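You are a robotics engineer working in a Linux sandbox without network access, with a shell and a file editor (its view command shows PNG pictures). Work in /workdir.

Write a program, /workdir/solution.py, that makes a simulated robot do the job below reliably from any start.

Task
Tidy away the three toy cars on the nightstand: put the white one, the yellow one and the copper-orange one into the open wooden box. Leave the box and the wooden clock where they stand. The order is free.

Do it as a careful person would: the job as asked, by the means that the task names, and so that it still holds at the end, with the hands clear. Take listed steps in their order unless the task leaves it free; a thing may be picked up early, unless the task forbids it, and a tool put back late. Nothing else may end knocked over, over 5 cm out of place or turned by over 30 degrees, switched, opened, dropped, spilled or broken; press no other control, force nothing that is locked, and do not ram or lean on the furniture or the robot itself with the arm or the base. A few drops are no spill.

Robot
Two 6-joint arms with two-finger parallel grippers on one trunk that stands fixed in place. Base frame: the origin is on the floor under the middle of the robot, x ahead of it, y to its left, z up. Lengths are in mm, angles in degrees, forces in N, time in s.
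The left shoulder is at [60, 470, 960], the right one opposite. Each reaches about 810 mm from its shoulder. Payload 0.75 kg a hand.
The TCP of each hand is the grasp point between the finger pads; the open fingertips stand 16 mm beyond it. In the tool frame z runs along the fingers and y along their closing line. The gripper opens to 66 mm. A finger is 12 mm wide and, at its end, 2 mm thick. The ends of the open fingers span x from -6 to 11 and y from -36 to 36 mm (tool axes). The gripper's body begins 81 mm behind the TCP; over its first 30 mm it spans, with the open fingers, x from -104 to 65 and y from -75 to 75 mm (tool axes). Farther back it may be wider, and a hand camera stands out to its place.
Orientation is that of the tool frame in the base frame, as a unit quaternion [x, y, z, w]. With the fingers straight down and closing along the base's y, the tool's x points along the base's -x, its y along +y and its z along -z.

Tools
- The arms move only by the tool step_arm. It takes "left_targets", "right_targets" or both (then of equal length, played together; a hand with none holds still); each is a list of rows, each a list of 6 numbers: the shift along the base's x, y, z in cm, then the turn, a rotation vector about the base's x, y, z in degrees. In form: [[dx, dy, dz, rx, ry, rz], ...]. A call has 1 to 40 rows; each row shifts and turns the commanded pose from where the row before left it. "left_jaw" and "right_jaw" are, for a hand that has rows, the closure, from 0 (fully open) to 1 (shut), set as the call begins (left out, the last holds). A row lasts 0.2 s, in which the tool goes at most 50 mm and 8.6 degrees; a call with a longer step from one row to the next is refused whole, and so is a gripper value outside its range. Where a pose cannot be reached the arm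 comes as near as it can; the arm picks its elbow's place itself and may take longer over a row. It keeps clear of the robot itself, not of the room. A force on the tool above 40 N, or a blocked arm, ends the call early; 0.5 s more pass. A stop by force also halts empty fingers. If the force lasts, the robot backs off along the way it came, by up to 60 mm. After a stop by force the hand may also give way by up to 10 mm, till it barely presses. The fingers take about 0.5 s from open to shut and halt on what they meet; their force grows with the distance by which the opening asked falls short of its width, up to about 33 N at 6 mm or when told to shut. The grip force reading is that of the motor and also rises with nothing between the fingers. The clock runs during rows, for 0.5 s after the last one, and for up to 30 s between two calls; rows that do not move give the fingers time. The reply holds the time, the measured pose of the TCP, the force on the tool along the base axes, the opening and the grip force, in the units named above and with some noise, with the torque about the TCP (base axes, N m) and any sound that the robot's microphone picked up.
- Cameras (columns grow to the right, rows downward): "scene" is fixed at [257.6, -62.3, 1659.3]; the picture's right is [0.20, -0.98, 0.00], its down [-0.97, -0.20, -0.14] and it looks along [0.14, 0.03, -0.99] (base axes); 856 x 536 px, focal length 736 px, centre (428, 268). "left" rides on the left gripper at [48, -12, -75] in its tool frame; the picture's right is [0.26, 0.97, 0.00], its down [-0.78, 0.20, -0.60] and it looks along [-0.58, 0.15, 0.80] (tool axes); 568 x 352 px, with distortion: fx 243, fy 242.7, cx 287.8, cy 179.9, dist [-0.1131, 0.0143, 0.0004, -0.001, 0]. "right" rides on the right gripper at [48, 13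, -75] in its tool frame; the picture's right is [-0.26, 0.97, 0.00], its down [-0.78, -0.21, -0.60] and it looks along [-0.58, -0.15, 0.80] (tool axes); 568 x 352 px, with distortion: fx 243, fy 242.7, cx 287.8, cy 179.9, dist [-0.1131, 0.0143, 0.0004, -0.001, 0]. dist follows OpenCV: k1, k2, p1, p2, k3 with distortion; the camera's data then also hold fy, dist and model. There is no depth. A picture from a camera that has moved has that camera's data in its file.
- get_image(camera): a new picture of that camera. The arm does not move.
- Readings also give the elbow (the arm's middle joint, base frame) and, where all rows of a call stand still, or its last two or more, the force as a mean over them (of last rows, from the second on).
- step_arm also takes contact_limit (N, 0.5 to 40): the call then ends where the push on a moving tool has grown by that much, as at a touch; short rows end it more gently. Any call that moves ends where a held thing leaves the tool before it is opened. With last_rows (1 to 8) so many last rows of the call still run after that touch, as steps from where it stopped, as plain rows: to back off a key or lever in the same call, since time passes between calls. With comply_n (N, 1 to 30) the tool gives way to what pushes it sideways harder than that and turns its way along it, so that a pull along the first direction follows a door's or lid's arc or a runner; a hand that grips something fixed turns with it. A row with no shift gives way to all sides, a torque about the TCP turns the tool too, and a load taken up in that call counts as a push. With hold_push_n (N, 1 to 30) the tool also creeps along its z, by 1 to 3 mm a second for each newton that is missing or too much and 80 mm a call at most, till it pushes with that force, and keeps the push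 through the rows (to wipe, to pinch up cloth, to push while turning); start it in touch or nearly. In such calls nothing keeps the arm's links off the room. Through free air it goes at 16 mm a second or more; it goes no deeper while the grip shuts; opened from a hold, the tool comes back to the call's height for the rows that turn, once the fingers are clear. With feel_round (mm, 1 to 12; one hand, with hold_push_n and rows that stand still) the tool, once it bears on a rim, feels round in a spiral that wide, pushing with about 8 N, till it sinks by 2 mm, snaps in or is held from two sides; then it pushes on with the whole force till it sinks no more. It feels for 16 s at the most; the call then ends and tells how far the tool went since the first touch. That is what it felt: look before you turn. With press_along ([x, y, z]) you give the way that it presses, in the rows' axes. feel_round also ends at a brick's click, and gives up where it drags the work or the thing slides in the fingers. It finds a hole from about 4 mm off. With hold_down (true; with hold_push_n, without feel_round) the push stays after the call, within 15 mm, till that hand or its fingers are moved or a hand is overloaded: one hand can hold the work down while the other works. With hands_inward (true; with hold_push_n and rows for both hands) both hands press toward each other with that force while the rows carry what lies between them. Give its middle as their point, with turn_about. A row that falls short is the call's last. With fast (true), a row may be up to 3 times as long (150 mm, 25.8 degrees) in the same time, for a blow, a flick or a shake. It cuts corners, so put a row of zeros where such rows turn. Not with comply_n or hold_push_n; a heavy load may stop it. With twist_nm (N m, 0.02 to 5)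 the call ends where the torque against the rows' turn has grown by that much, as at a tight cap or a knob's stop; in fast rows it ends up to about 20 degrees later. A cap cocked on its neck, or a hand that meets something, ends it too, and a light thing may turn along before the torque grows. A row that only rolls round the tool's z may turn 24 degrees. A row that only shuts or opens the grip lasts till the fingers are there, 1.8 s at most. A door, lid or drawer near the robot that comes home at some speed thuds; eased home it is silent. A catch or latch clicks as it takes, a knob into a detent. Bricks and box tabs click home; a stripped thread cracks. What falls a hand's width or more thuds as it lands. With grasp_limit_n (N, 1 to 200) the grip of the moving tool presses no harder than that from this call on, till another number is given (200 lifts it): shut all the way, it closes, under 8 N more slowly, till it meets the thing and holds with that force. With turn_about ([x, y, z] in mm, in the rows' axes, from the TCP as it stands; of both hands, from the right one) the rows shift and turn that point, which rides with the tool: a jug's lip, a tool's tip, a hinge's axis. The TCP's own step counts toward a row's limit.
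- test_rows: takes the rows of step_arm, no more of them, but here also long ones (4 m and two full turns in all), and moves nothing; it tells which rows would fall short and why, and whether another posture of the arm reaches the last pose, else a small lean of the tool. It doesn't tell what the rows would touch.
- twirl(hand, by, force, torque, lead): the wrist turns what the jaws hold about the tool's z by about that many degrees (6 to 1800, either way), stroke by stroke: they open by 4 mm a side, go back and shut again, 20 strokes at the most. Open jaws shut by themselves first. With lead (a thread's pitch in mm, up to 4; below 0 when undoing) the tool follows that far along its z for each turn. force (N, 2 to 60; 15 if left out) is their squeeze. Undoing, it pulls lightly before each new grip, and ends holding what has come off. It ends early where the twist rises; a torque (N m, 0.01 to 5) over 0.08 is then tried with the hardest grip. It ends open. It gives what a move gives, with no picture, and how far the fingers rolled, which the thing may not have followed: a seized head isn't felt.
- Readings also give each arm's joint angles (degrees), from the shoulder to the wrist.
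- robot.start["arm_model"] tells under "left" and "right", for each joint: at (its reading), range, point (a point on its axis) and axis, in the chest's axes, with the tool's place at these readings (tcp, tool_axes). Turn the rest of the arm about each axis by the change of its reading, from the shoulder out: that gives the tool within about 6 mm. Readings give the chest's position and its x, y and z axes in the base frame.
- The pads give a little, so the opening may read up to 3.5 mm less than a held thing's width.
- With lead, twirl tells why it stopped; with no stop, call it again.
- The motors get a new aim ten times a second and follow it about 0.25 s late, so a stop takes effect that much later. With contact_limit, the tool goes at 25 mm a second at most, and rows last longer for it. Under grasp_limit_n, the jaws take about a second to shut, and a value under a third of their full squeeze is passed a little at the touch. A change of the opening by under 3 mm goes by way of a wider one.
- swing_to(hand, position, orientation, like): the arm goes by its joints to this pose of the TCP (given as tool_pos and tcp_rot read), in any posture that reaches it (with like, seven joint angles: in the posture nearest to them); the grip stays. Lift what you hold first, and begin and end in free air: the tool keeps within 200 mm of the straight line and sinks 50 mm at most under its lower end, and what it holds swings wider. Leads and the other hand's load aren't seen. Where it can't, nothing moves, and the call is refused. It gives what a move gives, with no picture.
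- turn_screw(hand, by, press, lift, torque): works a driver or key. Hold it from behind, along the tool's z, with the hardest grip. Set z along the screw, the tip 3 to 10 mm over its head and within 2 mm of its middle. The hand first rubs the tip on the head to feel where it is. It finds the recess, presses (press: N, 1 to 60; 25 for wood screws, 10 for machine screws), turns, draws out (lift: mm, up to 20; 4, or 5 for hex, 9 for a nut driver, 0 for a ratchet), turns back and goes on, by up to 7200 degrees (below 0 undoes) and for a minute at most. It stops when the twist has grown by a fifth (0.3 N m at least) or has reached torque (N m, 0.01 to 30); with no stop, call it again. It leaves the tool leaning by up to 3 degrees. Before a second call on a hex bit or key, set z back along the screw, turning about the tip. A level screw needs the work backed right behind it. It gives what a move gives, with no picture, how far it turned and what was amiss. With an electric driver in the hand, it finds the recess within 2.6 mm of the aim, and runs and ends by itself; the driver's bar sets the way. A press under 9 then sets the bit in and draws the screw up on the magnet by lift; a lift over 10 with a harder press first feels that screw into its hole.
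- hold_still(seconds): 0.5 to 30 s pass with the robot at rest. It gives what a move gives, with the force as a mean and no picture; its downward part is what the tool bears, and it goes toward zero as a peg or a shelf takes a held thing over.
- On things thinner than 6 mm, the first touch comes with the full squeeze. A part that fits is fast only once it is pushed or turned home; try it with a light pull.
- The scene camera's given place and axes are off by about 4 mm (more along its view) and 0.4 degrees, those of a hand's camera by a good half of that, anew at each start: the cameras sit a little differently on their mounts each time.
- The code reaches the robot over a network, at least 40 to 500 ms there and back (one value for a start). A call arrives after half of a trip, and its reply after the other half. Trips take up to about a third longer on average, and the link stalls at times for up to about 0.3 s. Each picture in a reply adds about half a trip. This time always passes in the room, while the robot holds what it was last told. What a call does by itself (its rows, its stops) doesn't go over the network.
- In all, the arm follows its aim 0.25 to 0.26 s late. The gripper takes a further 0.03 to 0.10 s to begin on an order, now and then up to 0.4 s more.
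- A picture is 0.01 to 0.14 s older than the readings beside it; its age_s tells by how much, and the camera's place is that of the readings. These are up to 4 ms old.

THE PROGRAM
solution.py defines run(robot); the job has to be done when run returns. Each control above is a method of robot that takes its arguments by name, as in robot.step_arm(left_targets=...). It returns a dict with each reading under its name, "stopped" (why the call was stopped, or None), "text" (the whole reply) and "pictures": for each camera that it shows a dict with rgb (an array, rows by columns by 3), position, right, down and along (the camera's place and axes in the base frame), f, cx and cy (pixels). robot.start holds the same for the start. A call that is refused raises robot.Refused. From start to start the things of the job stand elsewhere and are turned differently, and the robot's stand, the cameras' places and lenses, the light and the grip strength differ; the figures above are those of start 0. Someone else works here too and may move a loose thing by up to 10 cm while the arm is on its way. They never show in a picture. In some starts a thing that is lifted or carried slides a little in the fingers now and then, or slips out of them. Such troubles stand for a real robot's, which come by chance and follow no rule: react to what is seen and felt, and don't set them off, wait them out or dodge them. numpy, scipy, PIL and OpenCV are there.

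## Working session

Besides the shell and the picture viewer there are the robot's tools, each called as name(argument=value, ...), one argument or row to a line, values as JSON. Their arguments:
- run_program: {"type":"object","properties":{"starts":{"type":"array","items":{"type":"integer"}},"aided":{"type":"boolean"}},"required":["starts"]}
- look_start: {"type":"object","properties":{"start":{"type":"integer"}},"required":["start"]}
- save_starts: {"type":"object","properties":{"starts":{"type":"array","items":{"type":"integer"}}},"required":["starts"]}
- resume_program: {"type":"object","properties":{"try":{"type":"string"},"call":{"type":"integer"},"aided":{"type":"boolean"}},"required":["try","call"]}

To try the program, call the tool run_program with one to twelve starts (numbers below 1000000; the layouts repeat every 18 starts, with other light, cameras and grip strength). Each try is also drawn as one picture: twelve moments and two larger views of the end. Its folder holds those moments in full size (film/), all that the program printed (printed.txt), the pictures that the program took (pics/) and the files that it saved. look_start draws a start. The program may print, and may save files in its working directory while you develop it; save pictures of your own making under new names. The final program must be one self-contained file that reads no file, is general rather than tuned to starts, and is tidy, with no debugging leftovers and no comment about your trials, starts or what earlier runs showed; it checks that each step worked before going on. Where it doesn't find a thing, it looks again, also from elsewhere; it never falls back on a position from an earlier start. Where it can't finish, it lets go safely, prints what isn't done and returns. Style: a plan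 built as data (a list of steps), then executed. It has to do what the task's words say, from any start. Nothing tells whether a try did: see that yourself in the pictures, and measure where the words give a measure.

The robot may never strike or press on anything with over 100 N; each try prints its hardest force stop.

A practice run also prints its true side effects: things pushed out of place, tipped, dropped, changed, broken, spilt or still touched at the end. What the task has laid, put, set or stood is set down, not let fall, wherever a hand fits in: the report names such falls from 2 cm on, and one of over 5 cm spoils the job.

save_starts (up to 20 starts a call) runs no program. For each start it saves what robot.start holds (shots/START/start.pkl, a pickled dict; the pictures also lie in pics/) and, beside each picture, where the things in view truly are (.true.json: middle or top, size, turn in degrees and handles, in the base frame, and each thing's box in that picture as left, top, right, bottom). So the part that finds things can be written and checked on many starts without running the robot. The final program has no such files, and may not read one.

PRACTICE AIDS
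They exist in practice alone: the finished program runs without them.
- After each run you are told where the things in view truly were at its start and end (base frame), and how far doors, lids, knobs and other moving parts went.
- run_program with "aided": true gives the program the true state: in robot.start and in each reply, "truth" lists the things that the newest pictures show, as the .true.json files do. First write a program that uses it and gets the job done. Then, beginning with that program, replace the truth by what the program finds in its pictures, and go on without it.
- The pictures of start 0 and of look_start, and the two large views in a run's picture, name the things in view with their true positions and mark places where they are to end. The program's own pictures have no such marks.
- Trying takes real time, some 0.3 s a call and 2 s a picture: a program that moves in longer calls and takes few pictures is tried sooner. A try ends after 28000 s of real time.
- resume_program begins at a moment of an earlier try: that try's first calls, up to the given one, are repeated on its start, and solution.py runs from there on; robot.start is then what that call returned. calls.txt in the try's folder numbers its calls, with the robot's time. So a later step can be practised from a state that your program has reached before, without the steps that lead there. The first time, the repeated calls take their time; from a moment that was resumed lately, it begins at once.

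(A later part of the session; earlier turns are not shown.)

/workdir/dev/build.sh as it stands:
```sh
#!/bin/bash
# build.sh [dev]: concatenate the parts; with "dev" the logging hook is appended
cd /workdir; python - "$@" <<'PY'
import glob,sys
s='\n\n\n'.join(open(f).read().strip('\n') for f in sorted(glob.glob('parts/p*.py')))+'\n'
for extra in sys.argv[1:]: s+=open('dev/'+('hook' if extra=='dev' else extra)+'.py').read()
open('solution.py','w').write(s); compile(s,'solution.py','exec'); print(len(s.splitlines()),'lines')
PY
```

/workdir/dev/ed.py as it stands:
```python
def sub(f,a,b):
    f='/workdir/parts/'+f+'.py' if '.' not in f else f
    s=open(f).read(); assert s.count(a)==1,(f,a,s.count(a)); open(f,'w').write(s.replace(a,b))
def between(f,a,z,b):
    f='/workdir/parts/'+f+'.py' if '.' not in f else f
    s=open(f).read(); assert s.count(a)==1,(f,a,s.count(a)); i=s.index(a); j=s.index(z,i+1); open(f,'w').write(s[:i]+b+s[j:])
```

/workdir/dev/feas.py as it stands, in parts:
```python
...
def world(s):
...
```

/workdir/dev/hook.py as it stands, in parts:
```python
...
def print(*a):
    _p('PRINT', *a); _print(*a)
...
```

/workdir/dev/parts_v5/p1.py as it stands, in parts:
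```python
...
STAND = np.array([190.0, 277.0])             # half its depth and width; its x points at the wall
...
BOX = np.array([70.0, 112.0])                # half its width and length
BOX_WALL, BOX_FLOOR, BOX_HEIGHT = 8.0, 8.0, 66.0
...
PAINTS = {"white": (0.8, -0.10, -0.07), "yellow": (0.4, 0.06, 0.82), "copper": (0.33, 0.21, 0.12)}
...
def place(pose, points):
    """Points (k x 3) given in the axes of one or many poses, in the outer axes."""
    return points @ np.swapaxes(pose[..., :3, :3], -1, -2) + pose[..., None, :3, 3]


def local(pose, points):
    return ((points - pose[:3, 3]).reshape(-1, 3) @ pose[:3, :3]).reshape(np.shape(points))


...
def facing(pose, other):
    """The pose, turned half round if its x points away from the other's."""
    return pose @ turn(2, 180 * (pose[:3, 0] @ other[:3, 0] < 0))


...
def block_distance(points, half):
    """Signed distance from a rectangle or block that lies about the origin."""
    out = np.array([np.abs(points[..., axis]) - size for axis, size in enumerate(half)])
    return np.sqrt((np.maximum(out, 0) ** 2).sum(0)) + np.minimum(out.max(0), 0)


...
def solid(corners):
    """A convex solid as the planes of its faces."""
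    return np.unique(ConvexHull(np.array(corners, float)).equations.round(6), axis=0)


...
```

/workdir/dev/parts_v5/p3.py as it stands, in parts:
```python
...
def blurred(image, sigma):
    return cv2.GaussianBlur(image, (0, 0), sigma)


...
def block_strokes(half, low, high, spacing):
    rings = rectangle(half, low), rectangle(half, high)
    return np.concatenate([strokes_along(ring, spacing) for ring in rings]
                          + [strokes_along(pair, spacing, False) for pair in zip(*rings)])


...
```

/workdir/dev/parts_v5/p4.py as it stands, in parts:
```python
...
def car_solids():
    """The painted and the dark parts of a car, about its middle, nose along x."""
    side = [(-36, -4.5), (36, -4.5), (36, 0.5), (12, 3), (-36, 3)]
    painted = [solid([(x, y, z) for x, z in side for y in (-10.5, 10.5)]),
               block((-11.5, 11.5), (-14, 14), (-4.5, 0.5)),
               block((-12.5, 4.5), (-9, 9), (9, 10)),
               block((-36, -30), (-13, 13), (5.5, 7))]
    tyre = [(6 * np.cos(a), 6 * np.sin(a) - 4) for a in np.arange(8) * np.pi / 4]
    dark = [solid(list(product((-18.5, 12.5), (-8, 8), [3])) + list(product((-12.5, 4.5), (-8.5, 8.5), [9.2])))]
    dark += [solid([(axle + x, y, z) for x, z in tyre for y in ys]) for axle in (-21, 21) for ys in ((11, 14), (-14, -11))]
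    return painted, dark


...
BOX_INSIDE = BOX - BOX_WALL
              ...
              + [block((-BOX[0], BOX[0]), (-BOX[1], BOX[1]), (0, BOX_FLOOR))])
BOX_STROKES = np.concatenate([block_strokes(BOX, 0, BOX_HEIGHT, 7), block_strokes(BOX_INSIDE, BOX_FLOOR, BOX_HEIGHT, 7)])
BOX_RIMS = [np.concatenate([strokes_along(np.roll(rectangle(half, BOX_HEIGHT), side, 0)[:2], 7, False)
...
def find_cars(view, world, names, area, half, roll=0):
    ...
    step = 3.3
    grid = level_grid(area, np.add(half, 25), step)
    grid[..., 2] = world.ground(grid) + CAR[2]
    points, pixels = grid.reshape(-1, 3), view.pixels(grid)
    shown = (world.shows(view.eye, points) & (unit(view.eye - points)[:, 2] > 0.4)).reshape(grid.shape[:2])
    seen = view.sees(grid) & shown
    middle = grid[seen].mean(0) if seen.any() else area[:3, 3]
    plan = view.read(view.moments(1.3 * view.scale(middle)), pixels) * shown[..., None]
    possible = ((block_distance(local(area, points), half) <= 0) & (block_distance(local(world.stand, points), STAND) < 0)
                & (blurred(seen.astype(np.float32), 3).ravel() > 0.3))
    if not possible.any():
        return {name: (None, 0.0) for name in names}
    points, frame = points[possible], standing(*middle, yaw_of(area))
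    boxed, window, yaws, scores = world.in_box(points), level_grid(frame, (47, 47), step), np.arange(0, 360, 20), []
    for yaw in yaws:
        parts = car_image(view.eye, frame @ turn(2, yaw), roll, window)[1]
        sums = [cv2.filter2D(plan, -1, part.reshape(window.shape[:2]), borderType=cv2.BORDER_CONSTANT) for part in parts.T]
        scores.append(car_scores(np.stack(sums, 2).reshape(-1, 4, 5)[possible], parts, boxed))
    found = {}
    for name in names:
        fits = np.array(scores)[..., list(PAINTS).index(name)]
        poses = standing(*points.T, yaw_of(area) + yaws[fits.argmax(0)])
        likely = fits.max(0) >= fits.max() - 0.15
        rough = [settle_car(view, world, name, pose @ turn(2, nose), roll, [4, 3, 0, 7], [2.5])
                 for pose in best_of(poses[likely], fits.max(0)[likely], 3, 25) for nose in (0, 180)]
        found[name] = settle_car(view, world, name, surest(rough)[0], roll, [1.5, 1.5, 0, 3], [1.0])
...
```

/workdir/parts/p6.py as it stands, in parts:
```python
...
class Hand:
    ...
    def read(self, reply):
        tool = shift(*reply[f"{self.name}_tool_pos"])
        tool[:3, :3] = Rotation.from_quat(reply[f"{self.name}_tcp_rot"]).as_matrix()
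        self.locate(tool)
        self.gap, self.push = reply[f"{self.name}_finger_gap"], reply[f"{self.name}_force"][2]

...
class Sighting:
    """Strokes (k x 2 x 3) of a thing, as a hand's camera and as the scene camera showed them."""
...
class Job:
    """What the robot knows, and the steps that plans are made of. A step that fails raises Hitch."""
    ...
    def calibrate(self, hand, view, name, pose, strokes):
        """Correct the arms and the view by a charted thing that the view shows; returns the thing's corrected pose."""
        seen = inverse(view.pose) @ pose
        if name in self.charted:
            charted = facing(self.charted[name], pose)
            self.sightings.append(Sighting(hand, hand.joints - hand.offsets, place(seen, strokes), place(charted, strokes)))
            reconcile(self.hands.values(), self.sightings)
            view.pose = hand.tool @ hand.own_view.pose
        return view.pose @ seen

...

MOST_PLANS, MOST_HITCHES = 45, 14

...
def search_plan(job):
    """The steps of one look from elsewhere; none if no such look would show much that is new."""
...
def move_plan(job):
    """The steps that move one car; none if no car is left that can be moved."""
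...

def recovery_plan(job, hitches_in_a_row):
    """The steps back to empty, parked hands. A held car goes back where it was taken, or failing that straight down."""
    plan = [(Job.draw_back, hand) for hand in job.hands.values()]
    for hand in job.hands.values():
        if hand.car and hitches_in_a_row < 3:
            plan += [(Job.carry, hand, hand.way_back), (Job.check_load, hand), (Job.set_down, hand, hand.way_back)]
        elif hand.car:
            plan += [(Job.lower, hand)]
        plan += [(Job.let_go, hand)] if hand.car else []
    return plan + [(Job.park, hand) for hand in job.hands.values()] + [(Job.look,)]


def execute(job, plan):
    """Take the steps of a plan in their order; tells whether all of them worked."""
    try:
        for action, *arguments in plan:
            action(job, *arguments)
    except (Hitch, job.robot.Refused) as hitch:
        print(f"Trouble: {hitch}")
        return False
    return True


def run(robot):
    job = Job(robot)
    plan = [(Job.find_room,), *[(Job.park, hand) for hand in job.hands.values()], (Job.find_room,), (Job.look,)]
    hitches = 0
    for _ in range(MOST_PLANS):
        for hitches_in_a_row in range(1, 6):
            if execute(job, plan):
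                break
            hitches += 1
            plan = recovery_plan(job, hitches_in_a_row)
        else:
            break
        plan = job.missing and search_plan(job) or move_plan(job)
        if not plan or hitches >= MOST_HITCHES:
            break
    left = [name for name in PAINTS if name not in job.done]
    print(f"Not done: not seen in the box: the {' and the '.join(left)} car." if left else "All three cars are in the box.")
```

```bash
cd /workdir/dev; cat ed.py; cat hook.py; python - <<'E'
from ed import *
between('p6','def recovery_plan','def execute','''def recovery_plan(job, attempt):
    """The steps back to empty, parked hands. A held car goes back where it was taken, or failing that straight down."""
    plan = [(Job.draw_back, hand) for hand in job.hands.values()]
    for hand in (hand for hand in job.hands.values() if hand.car):
        if attempt <= 2:
            plan += [(Job.carry, hand, hand.way_back), (Job.check_load, hand), (Job.set_down, hand, hand.way_back)]
        elif attempt < MOST_RECOVERIES:
            plan += [(Job.lower, hand)]
        plan += [(Job.let_go, hand)]
    return plan + [(Job.park, hand) for hand in job.hands.values()] + [(Job.look,)]


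''')
sub('p6','MOST_PLANS, MOST_HITCHES = 45, 14','MOST_PLANS, MOST_HITCHES, MOST_RECOVERIES = 45, 14, 5')
s=open('../parts/p6.py').read()
i=s.index('def run(robot):')
s=s[:i]+'''def recover(job):
    """Get back to a safe state after a step has failed; tells whether that worked."""
    return any(execute(job, recovery_plan(job, attempt)) for attempt in range(1, MOST_RECOVERIES + 1))


def run(robot):
    job = Job(robot)
    plan = [(Job.find_room,), *[(Job.park, hand) for hand in job.hands.values()], (Job.find_room,), (Job.look,)]
    hitches = 0
    for _ in range(MOST_PLANS):
        if not execute(job, plan):
            hitches += 1
            if not recover(job) or hitches >= MOST_HITCHES:
                break
        plan = job.missing and search_plan(job) or move_plan(job)
        if not plan:
            break
    left = [name for name in PAINTS if name not in job.done]
    print(f"Not done: the {' and the '.join(left)} car not seen in the box." if left else "All three cars are in the box.")
'''
open('../parts/p6.py','w').write(s)
E
tail -50 ../parts/p6.py; awk 'length>120{print FILENAME": "FNR": "length}' ../parts/*.py
```

```text
def sub(f,a,b):
    f='/workdir/parts/'+f+'.py' if '.' not in f else f
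    s=open(f).read(); assert s.count(a)==1,(f,a,s.count(a)); open(f,'w').write(s.replace(a,b))
def between(f,a,z,b):
    f='/workdir/parts/'+f+'.py' if '.' not in f else f
    s=open(f).read(); assert s.count(a)==1,(f,a,s.count(a)); i=s.index(a); j=s.index(z,i+1); open(f,'w').write(s[:i]+b+s[j:])


# ======== DEV ONLY ========
import pickle as _pk, time as _tm, traceback as _tb
cv2.setNumThreads(1)
_LOG = []; _OUT = []; _T0 = _tm.time(); _STATE = {'n': 0, 't': 0, 'truth': None}
def _p(*a):
    _OUT.append(f"[{_STATE['n']:3d} {_STATE['t']:4.0f}s {_tm.time()-_T0:4.0f}r] " + ' '.join(str(x) for x in a))
def _f(P):
    return 'None' if P is None else f"({P[0,3]:.0f},{P[1,3]:.0f},{P[2,3]:.0f}|{yaw_of(P):.0f})"
def _true(P, key):
    T = [t for t in (_STATE['truth'] or []) if key in t['name']]
    if T and P is not None: return min(T, key=lambda t: np.hypot(*(P[:2, 3] - t['centre'][:2])))
def _err(P, key):
    t = _true(P, key)
    return '' if not t else f"err({P[0,3]-t['centre'][0]:.0f},{P[1,3]-t['centre'][1]:.0f}|{wrap(yaw_of(P)-t['yaw']-90*(key=='clock'),180):.0f})"
class _Robot:
    def __init__(s, r):
        s.r = r; s.start = r.start; s.Refused = r.Refused; _LOG.append(('start', {}, r.start)); _STATE['truth'] = r.start.get('truth')
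    def __getattr__(s, name):
        def call(**kw):
            rep = getattr(s.r, name)(**kw); _STATE['n'] += 1; _STATE['t'] = rep.get('t', _STATE['t'])
            if name == 'get_image': _STATE['truth'] = rep.get('truth')
            job = _STATE.get('job')
            extra = dict(step=_STATE.get('step'))
            if name == 'get_image' and job is not None:
                extra.update(world=None if job.world is None else _pk.loads(_pk.dumps(vars(job.world))), drift=job.hands['left'].arm.drift,
                             hands={n: dict(tool=h.tool, gap=h.gap, car=h.car, load=h.load, joints=h.joints, offsets=h.offsets) for n, h in job.hands.items()})
            _LOG.append((name, dict(kw, **extra), rep))
            if rep.get('stopped'): _p('STOPPED', rep['stopped'])
            if 'sound' in rep.get('text', '').lower(): _p('SOUND', [l for l in rep['text'].split('\n') if 'sound' in l.lower()])
            return rep
        return call
def _wrap(owner, name, after):
    g = globals(); fn = g[name] if owner is None else getattr(owner, name)
    def w(*a, **k):
        t = _tm.time(); r = fn(*a, **k); after(r, a, k, _tm.time() - t); return r
    w.__name__ = name
    if owner is None: g[name] = w
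    else: setattr(owner, name, w)
def _clr(sp, q, gap, load=None):
    m, r = sp.arm.balls(q, gap)
    if load is not None: m = np.concatenate([m, place(sp.arm.tool(q) @ load, CAR_BALLS[:, :3])], -2); r = np.r_[r, [14] * 4]
    D = [(f(local(P, m)) - r).min() for P, f, _ in sp.obstacles]
    if sp.world.box is None: D.insert(1, 999)
    return f"L{D[0]:.0f} B{D[1]:.0f} K{D[3]:.0f} C{min(D[6:-7]+[999]):.0f} o{min([D[2]]+D[4:6]+D[-7:]):.0f} J{joint_room(q).min():.0f}"
_wrap(None, 'find_room', lambda r, a, k, t: _p(f' room {_f(r[0].lamp)} {_err(r[0].lamp,"pend")} stand {_f(r[0].stand)} {r[1]:.2f}'))
_wrap(None, 'find_box', lambda r, a, k, t: _p(f' box {_f(r[0])} {_err(r[0],"box")} {r[1]:.2f}'))
_wrap(None, 'find_clock', lambda r, a, k, t: _p(f' clock {_f(r[0])} {_err(r[0],"clock")} {r[1]:.2f}'))
_wrap(None, 'find_cars', lambda r, a, k, t: _p(f' cars r{a[5]}', *[f'{n[0]} {_f(c)} {_err(c,"toy")} {s:.2f};' for n, (c, s) in r.items()]))
_wrap(Job, 'sight', lambda r, a, k, t: _p(f' sighted {_f(r)} {_err(r,"toy")} in tool', local(a[1].tool, r[:3, 3]).round(1)))
_wrap(None, 'settle_box', lambda r, a, k, t: _p(f' sighted box {k} {_f(r)} {_err(r,"box")} rim {rim_score(a[0], r):.2f} n {len(shown_strokes(a[0], r, BOX_STROKES))} moved', (r - a[1])[:3, 3].round(), 'tilt', np.degrees(r[:2, 2]).round(1)))
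_wrap(None, 'reconcile', lambda r, a, k, t: _p('  cal drift', list(a[0])[0].arm.drift[:2].round(), *[h.offsets.round(1) for h in a[0]], 'rms', np.round([np.sqrt((s.misses() ** 2).mean()) for s in a[1]], 1)[-8:]))
_sc = settle_car
def settle_car(view, world, name, pose, roll, spread, blurs, ground=1.0):
    r = _sc(view, world, name, pose, roll, spread, blurs, ground)
    if len(spread) == 4 and ground == FAINT_GROUND: _p(f'  FAINT {r[1]:.2f}')
    if len(spread) == 5:
        d = inverse(pose) @ r[0]; _p(f'  load {r[1]:.2f} moved', d[:3, 3].round(1), f'yaw {yaw_of(d):.0f} pitch {np.degrees(np.arcsin(-d[2,0])):.0f}', _err(r[0], 'toy'))
    return r
_wrap(Space, 'route', lambda r, a, k, t: _p(f' route {a[0].arm.name[0]} {"ok" if r[1] else "BAD"} {_clr(a[0], r[0], a[3], a[4])} peak {a[0].risk(r[0], *a[3:]).max():.2f} to {a[0].arm.tool(r[0][-1])[:3,3].round()}'))
_wrap(Hand, 'follow', lambda r, a, k, t: _p('   off', (a[0].tool - a[0].arm.tool(a[1][-1]))[:3, 3].round(1), (a[0].joints - a[1][-1]).round(1), 'gap', a[0].gap))
def _touch(r, a, k, t):
    n = a[0].name; z = []
    for name, kw, rep in _LOG[::-1]:
        if name != 'step_arm' or len(kw[n + '_targets']) != 1: break
        z.append((-rep[n + '_tool_pos'][2], rep[n + '_force'][2]))
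    z = np.array(z[::-1]); _p('   touch', r, f'z {a[0].tool[2, 3]:.1f}', ' '.join(f'{d:.1f}/{f:.0f}' for d, f in zip(np.diff(z[:, 0]), z[1:, 1])))
_wrap(Hand, 'touch', _touch)
_wrap(Hand, 'set_gap', lambda r, a, k, t: _p('   gap' if a[1] else '   shut', a[1], '->', a[0].gap, '' if a[1] else np.subtract(_LOG[-1][2][a[0].name + '_tool_pos'], _LOG[-2][2][a[0].name + '_tool_pos']).round(1)))
_wrap(None, 'choose_move', lambda r, a, k, t: _p('MOVE', r and f'{r.car} {r.hand} cost {r.cost:.2f} skew {wrap(np.degrees(np.arctan2(r.grip[1,1],r.grip[0,1]))-90-yaw_of(a[0].world.cars[r.car]),180):.0f} roll {np.degrees(np.arcsin(r.grip[2,1])):.0f} tilt {r.tilt:.0f}->{r.rest.tilts:.0f} grip {_f(r.grip)} rest {_f(r.rest.spots)} {"BOX" if a[0].world.in_box(r.rest.spots[:3,3]) else "relay"}'))
def _placed(r, a, k, t):
    job, hand, move = a; c = _true(job.world.cars[move.car], 'toy'); b = _true(job.world.box, 'box')
    if c and b and move.car in job.done:
        B = standing(*b['centre'], b['yaw']); B = B @ turn(2, 180 * (B[:3, 0] @ job.world.box[:3, 0] < 0)); want = local(job.world.box, move.rest.spots[:3, 3])[:2]
        _p('  PLACED wanted', want.round(), 'error', (local(B, np.array(c['centre']))[:2] - want).round(1), 'yaw', round(wrap(c['yaw'] - yaw_of(move.rest.spots), 180)))
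_wrap(Job, 'confirm', _placed)
_execute = execute
def execute(job, plan):
    _STATE['job'] = job
    def steps():
        for action, *arguments in plan:
            _STATE['step'] = action.__name__
            _p(action.__name__, *[f'gripz {x.grip[2,3]:.1f} restz {x.rest.tools[2,3]:.1f} tilt {x.tilt:.0f}->{x.rest.tilts:.0f} cost {x.rest.costs:.2f}' for x in arguments if isinstance(x, Move) and action.__name__ in ('grip', 'set_down')])
            yield action, *arguments
    return _execute(job, steps())
_print = print
def print(*a):
    _p('PRINT', *a); _print(*a)
_run = run
def run(robot):
    np.set_printoptions(suppress=True, linewidth=200)
    try:
        _run(_Robot(robot))
    except Exception:
        _p(_tb.format_exc()); _print(_tb.format_exc()[-1500:])
    finally:
        _p('end'); open('trace.txt', 'w').write('\n'.join(_OUT) + '\n'); _pk.dump(_LOG, open('log.pkl', 'wb'))
            (Job.choose_place, hand, move) if job.world.in_box(move.rest.spots[:3, 3]) else (Job.check_load, hand),
            (Job.set_down, hand, move),
            (Job.let_go, hand),
            (Job.confirm, hand, move),
            (Job.park, hand),
            (Job.look,)]


def recovery_plan(job, attempt):
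    """The steps back to empty, parked hands. A held car goes back where it was taken, or failing that straight down."""
    plan = [(Job.draw_back, hand) for hand in job.hands.values()]
    for hand in (hand for hand in job.hands.values() if hand.car):
        if attempt <= 2:
            plan += [(Job.carry, hand, hand.way_back), (Job.check_load, hand), (Job.set_down, hand, hand.way_back)]
        elif attempt < MOST_RECOVERIES:
            plan += [(Job.lower, hand)]
        plan += [(Job.let_go, hand)]
    return plan + [(Job.park, hand) for hand in job.hands.values()] + [(Job.look,)]


def execute(job, plan):
    """Take the steps of a plan in their order; tells whether all of them worked."""
    try:
        for action, *arguments in plan:
            action(job, *arguments)
    except (Hitch, job.robot.Refused) as hitch:
        print(f"Trouble: {hitch}")
        return False
    return True


def recover(job):
    """Get back to a safe state after a step has failed; tells whether that worked."""
    return any(execute(job, recovery_plan(job, attempt)) for attempt in range(1, MOST_RECOVERIES + 1))


def run(robot):
    job = Job(robot)
    plan = [(Job.find_room,), *[(Job.park, hand) for hand in job.hands.values()], (Job.find_room,), (Job.look,)]
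    hitches = 0
    for _ in range(MOST_PLANS):
        if not execute(job, plan):
            hitches += 1
            if not recover(job) or hitches >= MOST_HITCHES:
                break
        plan = job.missing and search_plan(job) or move_plan(job)
        if not plan:
            break
    left = [name for name in PAINTS if name not in job.done]
    print(f"Not done: the {' and the '.join(left)} car not seen in the box." if left else "All three cars are in the box.")
../parts/p4.py: 12: 123
../parts/p4.py: 21: 121
../parts/p4.py: 317: 122
../parts/p4.py: 325: 123
../parts/p6.py: 231: 124
../parts/p6.py: 597: 123
```

```bash
cd /workdir/dev; python - <<'E'
from ed import *
sub('p4','''    dark += [solid([(axle + x, y, z) for x, z in tyre for y in ys]) for axle in (-21, 21) for ys in ((11, 14), (-14, -11))]''',
'''    dark += [solid([(axle + x, side * y, z) for x, z in tyre for y in (11, 14)])
             for axle in (-21, 21) for side in (1, -1)]''')
sub('p4','''BOX_STROKES = np.concatenate([block_strokes(BOX, 0, BOX_HEIGHT, 7), block_strokes(BOX_INSIDE, BOX_FLOOR, BOX_HEIGHT, 7)])''',
'''BOX_STROKES = np.vstack([block_strokes(BOX, 0, BOX_HEIGHT, 7), block_strokes(BOX_INSIDE, BOX_FLOOR, BOX_HEIGHT, 7)])''')
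sub('p4','''    possible = ((block_distance(local(area, points), half) <= 0) & (block_distance(local(world.stand, points), STAND) < 0)
                & (blurred(seen.astype(np.float32), 3).ravel() > 0.3))''',
'''    possible = blurred(seen.astype(np.float32), 3).ravel() > 0.3
    possible &= block_distance(local(area, points), half) <= 0
    possible &= block_distance(local(world.stand, points), STAND) < 0''')
sub('p4','''        sums = [cv2.filter2D(plan, -1, part.reshape(window.shape[:2]), borderType=cv2.BORDER_CONSTANT) for part in parts.T]''',
'''        sums = [cv2.filter2D(plan, -1, part.reshape(window.shape[:2]), borderType=cv2.BORDER_CONSTANT)
                for part in parts.T]''')
sub('p6','''            charted = facing(self.charted[name], pose)
            self.sightings.append(Sighting(hand, hand.joints - hand.offsets, place(seen, strokes), place(charted, strokes)))''',
'''            charted = place(facing(self.charted[name], pose), strokes)
            self.sightings.append(Sighting(hand, hand.joints - hand.offsets, place(seen, strokes), charted))''')
sub('p6','''    print(f"Not done: the {' and the '.join(left)} car not seen in the box." if left else "All three cars are in the box.")''',
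'''    print(f"Not done. Cars not seen in the box: {', '.join(left)}." if left else "All three cars are in the box.")''')
E
awk 'length>120{print FILENAME": "FNR": "length}' ../parts/*.py; ./build.sh dev; cd ..; python - <<'E'
import ast,re,glob
s='\n'.join(open(f).read() for f in sorted(glob.glob('parts/p*.py')))
t=ast.parse(s)
names=set()
for n in ast.walk(t):
    if isinstance(n,(ast.FunctionDef,ast.ClassDef)): names.add(n.name)
    if isinstance(n,ast.Name) and isinstance(n.ctx,ast.Store): names.add(n.id)
    if isinstance(n,ast.Attribute) and isinstance(n.ctx,ast.Store): names.add(n.attr)
    if isinstance(n,ast.alias): names.add(n.asname or n.name)
print([n for n in names if len(re.findall(r'\b'+n+r'\b',s))<2])
for f in ast.walk(t):
    if isinstance(f,ast.FunctionDef):
        st={n.id for n in ast.walk(f) if isinstance(n,ast.Name) and isinstance(n.ctx,ast.Store)}|{a.arg for a in f.args.args}
        ld={n.id for n in ast.walk(f) if isinstance(n,ast.Name) and isinstance(n.ctx,ast.Load)}
        u=st-ld-{'_','self'}
        if u: print(f.name,u)
E
```

```text
1765 lines
['__getitem__', 'run']
```

run_program(
  starts=[63,61,67,69,54,60],
  aided=true,
)

```text
start 63: the program ran to its end; ended at 382 s after 171 calls; force stops 0; side effects: none; picture: runs/015_start63/film.png
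truly, at the start (base frame, mm): toy car middle [254.0, 357.0, 703.0], turned -141.0 degrees; wooden box middle [439.0, 202.0, 724.0], turned 101.0 degrees; toy car middle [412.0, 409.0, 703.0], turned -148.0 degrees; toy car middle [588.0, 70.0, 703.0], turned -152.0 degrees; cage pendant middle [459.0, 276.0, 1248.0], turned -45.0 degrees; front wheel middle [394.0, 398.0, 697.0], turned to -0.0 degrees (shut 0.0, open 360.0); rear wheel middle [270.0, 370.0, 697.0], turned to 0.0 degrees (shut 0.0, open 360.0); rear wheel middle [429.0, 420.0, 697.0], turned to -0.0 degrees (shut 0.0, open 360.0); front wheel middle [238.0, 344.0, 697.0], turned to 0.0 degrees (shut 0.0, open 360.0); front wheel middle [569.0, 60.0, 697.0], turned to 0.0 degrees (shut 0.0, open 360.0); rear wheel middle [606.0, 80.0, 697.0], turned to 0.0 degrees (shut 0.0, open 360.0)
truly, at the end (base frame, mm): toy car middle [449.0, 179.0, 711.0], turned -23.0 degrees; wooden box middle [440.0, 200.0, 724.0], turned 101.0 degrees; toy car middle [384.0, 210.0, 711.0], turned -156.0 degrees; toy car middle [477.0, 230.0, 711.0], turned -135.0 degrees; cage pendant middle [459.0, 276.0, 1248.0], turned -45.0 degrees; star cushion middle [527.0, -683.0, 755.0]; rear wheel middle [404.0, 219.0, 705.0], turned to -21.1 degrees (shut 0.0, open 360.0)
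truly, parts that move: front wheel turns from 0 (shut) to 360 (open) degrees: -0 at the start, -0 to -0 on the way, -0 at the end; rear wheel turns from 0 (shut) to 360 (open) degrees: 0 at the start, 0 to 0 on the way, 0 at the end; rear wheel turns from 0 (shut) to 360 (open) degrees: -0 at the start, -0 to -0 on the way, -0 at the end; front wheel turns from 0 (shut) to 360 (open) degrees: 0 at the start, 0 to 0 on the way, 0 at the end; front wheel turns from 0 (shut) to 360 (open) degrees: 0 at the start, 0 to 0 on the way, 0 at the end; rear wheel turns from 0 (shut) to 360 (open) degrees: 0 at the start, 0 to 0 on the way, 0 at the end; top nightstand drawer slides from 0 (shut) to 250 (open) mm: -0 at the start, -0 to -0 on the way, -0 at the end; middle nightstand drawer slides from 0 (shut) to 250 (open) mm: 0 at the start, 0 to 0 on the way, 0 at the end
Trouble: the white car slid in the fingers
All three cars are in the box.

start 61: the program ran to its end; ended at 1476 s after 657 calls; force stops 0; side effects: none; picture: runs/015_start61/film.png
truly, at the start (base frame, mm): toy car middle [354.0, -84.0, 703.0], turned 108.0 degrees; wooden box middle [514.0, -128.0, 724.0], turned -16.0 degrees; toy car middle [518.0, 57.0, 703.0], turned -61.0 degrees; toy car middle [521.0, -307.0, 703.0], turned -161.0 degrees; wooden clock middle [616.0, -340.0, 791.0], turned -90.0 degrees; cage pendant middle [470.0, -130.0, 1248.0], turned -90.0 degrees; front wheel middle [501.0, -314.0, 697.0], turned to 0.0 degrees (shut 0.0, open 360.0); rear wheel middle [541.0, -300.0, 697.0], turned to 0.0 degrees (shut 0.0, open 360.0); front wheel middle [347.0, -64.0, 697.0], turned to 0.0 degrees (shut 0.0, open 360.0); rear wheel middle [361.0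, -104.0, 697.0], turned to 0.0 degrees (shut 0.0, open 360.0); rear wheel middle [508.0, 75.0, 697.0], turned to -0.0 degrees (shut 0.0, open 360.0); front wheel middle [528.0, 39.0, 697.0], turned to -0.0 degrees (shut 0.0, open 360.0)
truly, at the end (base frame, mm): toy car middle [507.0, -181.0, 711.0], turned 73.0 degrees; wooden box middle [515.0, -134.0, 724.0], turned -16.0 degrees; toy car middle [546.0, -76.0, 707.0], turned 62.0 degrees; toy car middle [506.0, -74.0, 711.0], turned -95.0 degrees; wooden clock middle [616.0, -340.0, 791.0], turned -90.0 degrees
truly, parts that move: front wheel turns from 0 (shut) to 360 (open) degrees: 0 at the start, 0 to 0 on the way, 0 at the end; rear wheel turns from 0 (shut) to 360 (open) degrees: 0 at the start, 0 to 0 on the way, 0 at the end; front wheel turns from 0 (shut) to 360 (open) degrees: 0 at the start, 0 to 0 on the way, 0 at the end; rear wheel turns from 0 (shut) to 360 (open) degrees: 0 at the start, 0 to 0 on the way, 0 at the end; rear wheel turns from 0 (shut) to 360 (open) degrees: -0 at the start, -0 to -0 on the way, -0 at the end; front wheel turns from 0 (shut) to 360 (open) degrees: -0 at the start, -0 to -0 on the way, -0 at the end; front wheel turns from 0 (shut) to 360 (open) degrees: 0 at the start, -52.5 to 92.9 on the way, 91.3 at the end; rear wheel turns from 0 (shut) to 360 (open) degrees: 0 at the start, -415.6 to 0 on the way, -415.6 at the end
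Trouble: the white car slipped out of the fingers
Trouble: the white car is not where it should be
Trouble: the white car slipped out of the fingers
Trouble: the white car slipped out of the fingers
Trouble: the copper car slipped out of the fingers
Trouble: the left hand got a poor grip on the copper car
Trouble: the left hand has no good grip on the copper car
Trouble: the box is not where it should be
Trouble: the copper car did not come to stand where it should
Trouble: the copper car did not come to stand where it should
Trouble: the copper car did not come to stand where it should
Trouble: the copper car did not come to stand where it should
Trouble: the copper car did not come to stand where it should
Trouble: the copper car did not come to stand where it should
Trouble: the copper car did not come to stand where it should
Trouble: the copper car did not come to stand where it should
All three cars are in the box.

start 67: the program ran to its end; ended at 404 s after 178 calls; force stops 0; side effects: none; picture: runs/015_start67/film.png
truly, at the start (base frame, mm): toy car middle [327.0, 43.0, 703.0], turned 123.0 degrees; wooden box middle [460.0, -86.0, 724.0], turned -94.0 degrees; toy car middle [432.0, 40.0, 703.0], turned -51.0 degrees; toy car middle [479.0, -428.0, 703.0], turned -105.0 degrees; wooden clock middle [616.0, -335.0, 791.0], turned -90.0 degrees; rear wheel middle [484.0, -408.0, 697.0], turned to 0.0 degrees (shut 0.0, open 360.0); front wheel middle [474.0, -448.0, 697.0], turned to 0.0 degrees (shut 0.0, open 360.0); cage pendant middle [470.0, -130.0, 1248.0], turned -90.0 degrees; front wheel middle [315.0, 60.0, 697.0], turned to 0.0 degrees (shut 0.0, open 360.0); rear wheel middle [339.0, 25.0, 697.0], turned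 to 0.0 degrees (shut 0.0, open 360.0); rear wheel middle [419.0, 56.0, 697.0], turned to -0.0 degrees (shut 0.0, open 360.0); front wheel middle [445.0, 24.0, 697.0], turned to -0.0 degrees (shut 0.0, open 360.0); top nightstand drawer middle [417.0, -179.0, 523.0], slid to -0.0 (shut 0.0, open 250.0)
truly, at the end (base frame, mm): toy car middle [412.0, -52.0, 711.0], turned 16.0 degrees; wooden box middle [459.0, -83.0, 724.0], turned -94.0 degrees; toy car middle [431.0, -97.0, 711.0], turned -16.0 degrees; toy car middle [519.0, -92.0, 711.0], turned 163.0 degrees; wooden clock middle [616.0, -335.0, 791.0], turned -90.0 degrees
truly, parts that move: rear wheel turns from 0 (shut) to 360 (open) degrees: 0 at the start, 0 to 0 on the way, 0 at the end; front wheel turns from 0 (shut) to 360 (open) degrees: 0 at the start, 0 to 0 on the way, 0 at the end; front wheel turns from 0 (shut) to 360 (open) degrees: 0 at the start, 0 to 0 on the way, 0 at the end; rear wheel turns from 0 (shut) to 360 (open) degrees: 0 at the start, 0 to 0 on the way, 0 at the end; rear wheel turns from 0 (shut) to 360 (open) degrees: -0 at the start, -0 to -0 on the way, -0 at the end; front wheel turns from 0 (shut) to 360 (open) degrees: -0 at the start, -2.7 to -0 on the way, -2.7 at the end; top nightstand drawer slides from 0 (shut) to 250 (open) mm: -0 at the start, -0 to -0 on the way, -0 at the end; front wheel turns from 0 (shut) to 360 (open) degrees: -714 at the start, -714 to -714 on the way, -714 at the end
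Trouble: the yellow car is not where it should be
All three cars are in the box.

start 69: the program ran to its end; ended at 428 s after 185 calls; force stops 0; side effects: none; picture: runs/015_start69/film.png
truly, at the start (base frame, mm): toy car middle [378.0, 67.0, 703.0], turned 30.0 degrees; wooden box middle [425.0, -86.0, 724.0], turned 112.0 degrees; toy car middle [541.0, 58.0, 703.0], turned -8.0 degrees; toy car middle [522.0, -266.0, 703.0], turned -172.0 degrees; wooden clock middle [616.0, -312.0, 791.0], turned -90.0 degrees; cage pendant middle [470.0, -130.0, 1248.0], turned -90.0 degrees; front wheel middle [501.0, -269.0, 697.0], turned to 0.0 degrees (shut 0.0, open 360.0); rear wheel middle [543.0, -263.0, 697.0], turned to 0.0 degrees (shut 0.0, open 360.0); rear wheel middle [360.0, 56.0, 697.0], turned to 0.0 degrees (shut 0.0, open 360.0); front wheel middle [396.0, 78.0, 697.0], turned to 0.0 degrees (shut 0.0, open 360.0); rear wheel middle [520.0, 61.0, 697.0], turned to -0.0 degrees (shut 0.0, open 360.0)
truly, at the end (base frame, mm): toy car middle [378.0, -103.0, 711.0], turned -64.0 degrees; wooden box middle [425.0, -86.0, 724.0], turned 112.0 degrees; toy car middle [485.0, -79.0, 711.0], turned -3.0 degrees; toy car middle [423.0, -81.0, 711.0], turned -93.0 degrees; wooden clock middle [616.0, -312.0, 791.0], turned -90.0 degrees
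truly, parts that move: front wheel turns from 0 (shut) to 360 (open) degrees: 0 at the start, 0 to 0 on the way, 0 at the end; rear wheel turns from 0 (shut) to 360 (open) degrees: 0 at the start, 0 to 0 on the way, 0 at the end; rear wheel turns from 0 (shut) to 360 (open) degrees: 0 at the start, 0 to 0 on the way, 0 at the end; front wheel turns from 0 (shut) to 360 (open) degrees: 0 at the start, 0 to 0 on the way, 0 at the end; rear wheel turns from 0 (shut) to 360 (open) degrees: -0 at the start, -0 to -0 on the way, -0 at the end; rear wheel turns from 0 (shut) to 360 (open) degrees: 0 at the start, -31.4 to 34.1 on the way, 34.1 at the end; top nightstand drawer slides from 0 (shut) to 250 (open) mm: -0 at the start, -0 to -0 on the way, -0 at the end; middle nightstand drawer slides from 0 (shut) to 250 (open) mm: 0 at the start, 0 to 0 on the way, 0 at the end
All three cars are in the box.

start 54: the program ran to its end; ended at 504 s after 208 calls; force stops 0; side effects: none; picture: runs/015_start54/film.png
truly, at the start (base frame, mm): toy car middle [396.0, 11.0, 703.0], turned -129.0 degrees; wooden box middle [441.0, -136.0, 724.0], turned 80.0 degrees; toy car middle [485.0, 61.0, 703.0], turned 144.0 degrees; toy car middle [486.0, -292.0, 703.0], turned -104.0 degrees; cage pendant middle [520.0, -130.0, 1248.0], turned -90.0 degrees; rear wheel middle [409.0, 27.0, 697.0], turned to 0.0 degrees (shut 0.0, open 360.0); front wheel middle [383.0, -5.0, 697.0], turned to 0.0 degrees (shut 0.0, open 360.0); front wheel middle [468.0, 73.0, 697.0], turned to -0.0 degrees (shut 0.0, open 360.0); rear wheel middle [502.0, 49.0, 697.0], turned to -0.0 degrees (shut 0.0, open 360.0); rear wheel middle [491.0, -272.0, 697.0], turned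 to 0.0 degrees (shut 0.0, open 360.0); front wheel middle [481.0, -313.0, 697.0], turned to 0.0 degrees (shut 0.0, open 360.0)
truly, at the end (base frame, mm): toy car middle [497.0, -145.0, 711.0], turned 159.0 degrees; wooden box middle [441.0, -136.0, 724.0], turned 80.0 degrees; toy car middle [382.0, -124.0, 711.0], turned 107.0 degrees; toy car middle [431.0, -125.0, 711.0], turned -92.0 degrees; wooden clock middle [603.0, -372.0, 791.0], turned -90.0 degrees
truly, parts that move: rear wheel turns from 0 (shut) to 360 (open) degrees: 0 at the start, 0 to 0 on the way, 0 at the end; front wheel turns from 0 (shut) to 360 (open) degrees: 0 at the start, 0 to 0 on the way, 0 at the end; front wheel turns from 0 (shut) to 360 (open) degrees: -0 at the start, -0 to -0 on the way, -0 at the end; rear wheel turns from 0 (shut) to 360 (open) degrees: -0 at the start, -0 to -0 on the way, -0 at the end; rear wheel turns from 0 (shut) to 360 (open) degrees: 0 at the start, 0 to 0 on the way, 0 at the end; front wheel turns from 0 (shut) to 360 (open) degrees: 0 at the start, 0 to 0 on the way, 0 at the end; rear wheel turns from 0 (shut) to 360 (open) degrees: 0 at the start, -474.7 to 0 on the way, -161.6 at the end; front wheel turns from 0 (shut) to 360 (open) degrees: -0 at the start, -149.9 to 219.7 on the way, 219.7 at the end
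Trouble: the white car is not where it should be
Trouble: the copper car slipped out of the fingers
All three cars are in the box.

start 60: the program ran to its end; ended at 422 s after 201 calls; force stops 0; side effects: none; picture: runs/015_start60/film.png
truly, at the start (base frame, mm): toy car middle [393.0, 9.0, 703.0], turned 48.0 degrees; wooden box middle [418.0, -136.0, 724.0], turned 104.0 degrees; toy car middle [516.0, 77.0, 703.0], turned -18.0 degrees; toy car middle [574.0, -287.0, 703.0], turned 99.0 degrees; front wheel middle [407.0, 24.0, 697.0], turned to 0.0 degrees (shut 0.0, open 360.0); cage pendant middle [520.0, -130.0, 1248.0], turned -90.0 degrees; rear wheel middle [379.0, -7.0, 697.0], turned to 0.0 degrees (shut 0.0, open 360.0); rear wheel middle [496.0, 83.0, 697.0], turned to -0.0 degrees (shut 0.0, open 360.0); front wheel middle [536.0, 71.0, 697.0], turned to -0.0 degrees (shut 0.0, open 360.0)
truly, at the end (base frame, mm): toy car middle [409.0, -130.0, 711.0], turned -54.0 degrees; wooden box middle [418.0, -136.0, 724.0], turned 104.0 degrees; toy car middle [476.0, -112.0, 711.0], turned -169.0 degrees; toy car middle [361.0, -147.0, 711.0], turned 106.0 degrees; rear wheel middle [367.0, -168.0, 705.0], turned to -38.2 degrees (shut 0.0, open 360.0); front wheel middle [421.0, -147.0, 705.0], turned to 24.3 degrees (shut 0.0, open 360.0); wooden clock middle [666.0, -312.0, 791.0], turned -90.0 degrees; front wheel middle [356.0, -127.0, 705.0], turned to -4.3 degrees (shut 0.0, open 360.0); rear wheel middle [397.0, -113.0, 705.0], turned to -23.1 degrees (shut 0.0, open 360.0)
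truly, parts that move: front wheel turns from 0 (shut) to 360 (open) degrees: 0 at the start, 0 to 0 on the way, 0 at the end; rear wheel turns from 0 (shut) to 360 (open) degrees: 0 at the start, 0 to 0 on the way, 0 at the end; rear wheel turns from 0 (shut) to 360 (open) degrees: -0 at the start, -0 to -0 on the way, -0 at the end; front wheel turns from 0 (shut) to 360 (open) degrees: -0 at the start, -0 to -0 on the way, -0 at the end; rear wheel turns from 0 (shut) to 360 (open) degrees: 0 at the start, 0 to 0 on the way, 0 at the end; front wheel turns from 0 (shut) to 360 (open) degrees: 0 at the start, 0 to 0 on the way, 0 at the end; rear wheel turns from 0 (shut) to 360 (open) degrees: 0 at the start, 0 to 0 on the way, 0 at the end; top nightstand drawer slides from 0 (shut) to 250 (open) mm: -0 at the start, -0 to -0 on the way, -0 at the end
All three cars are in the box.
```

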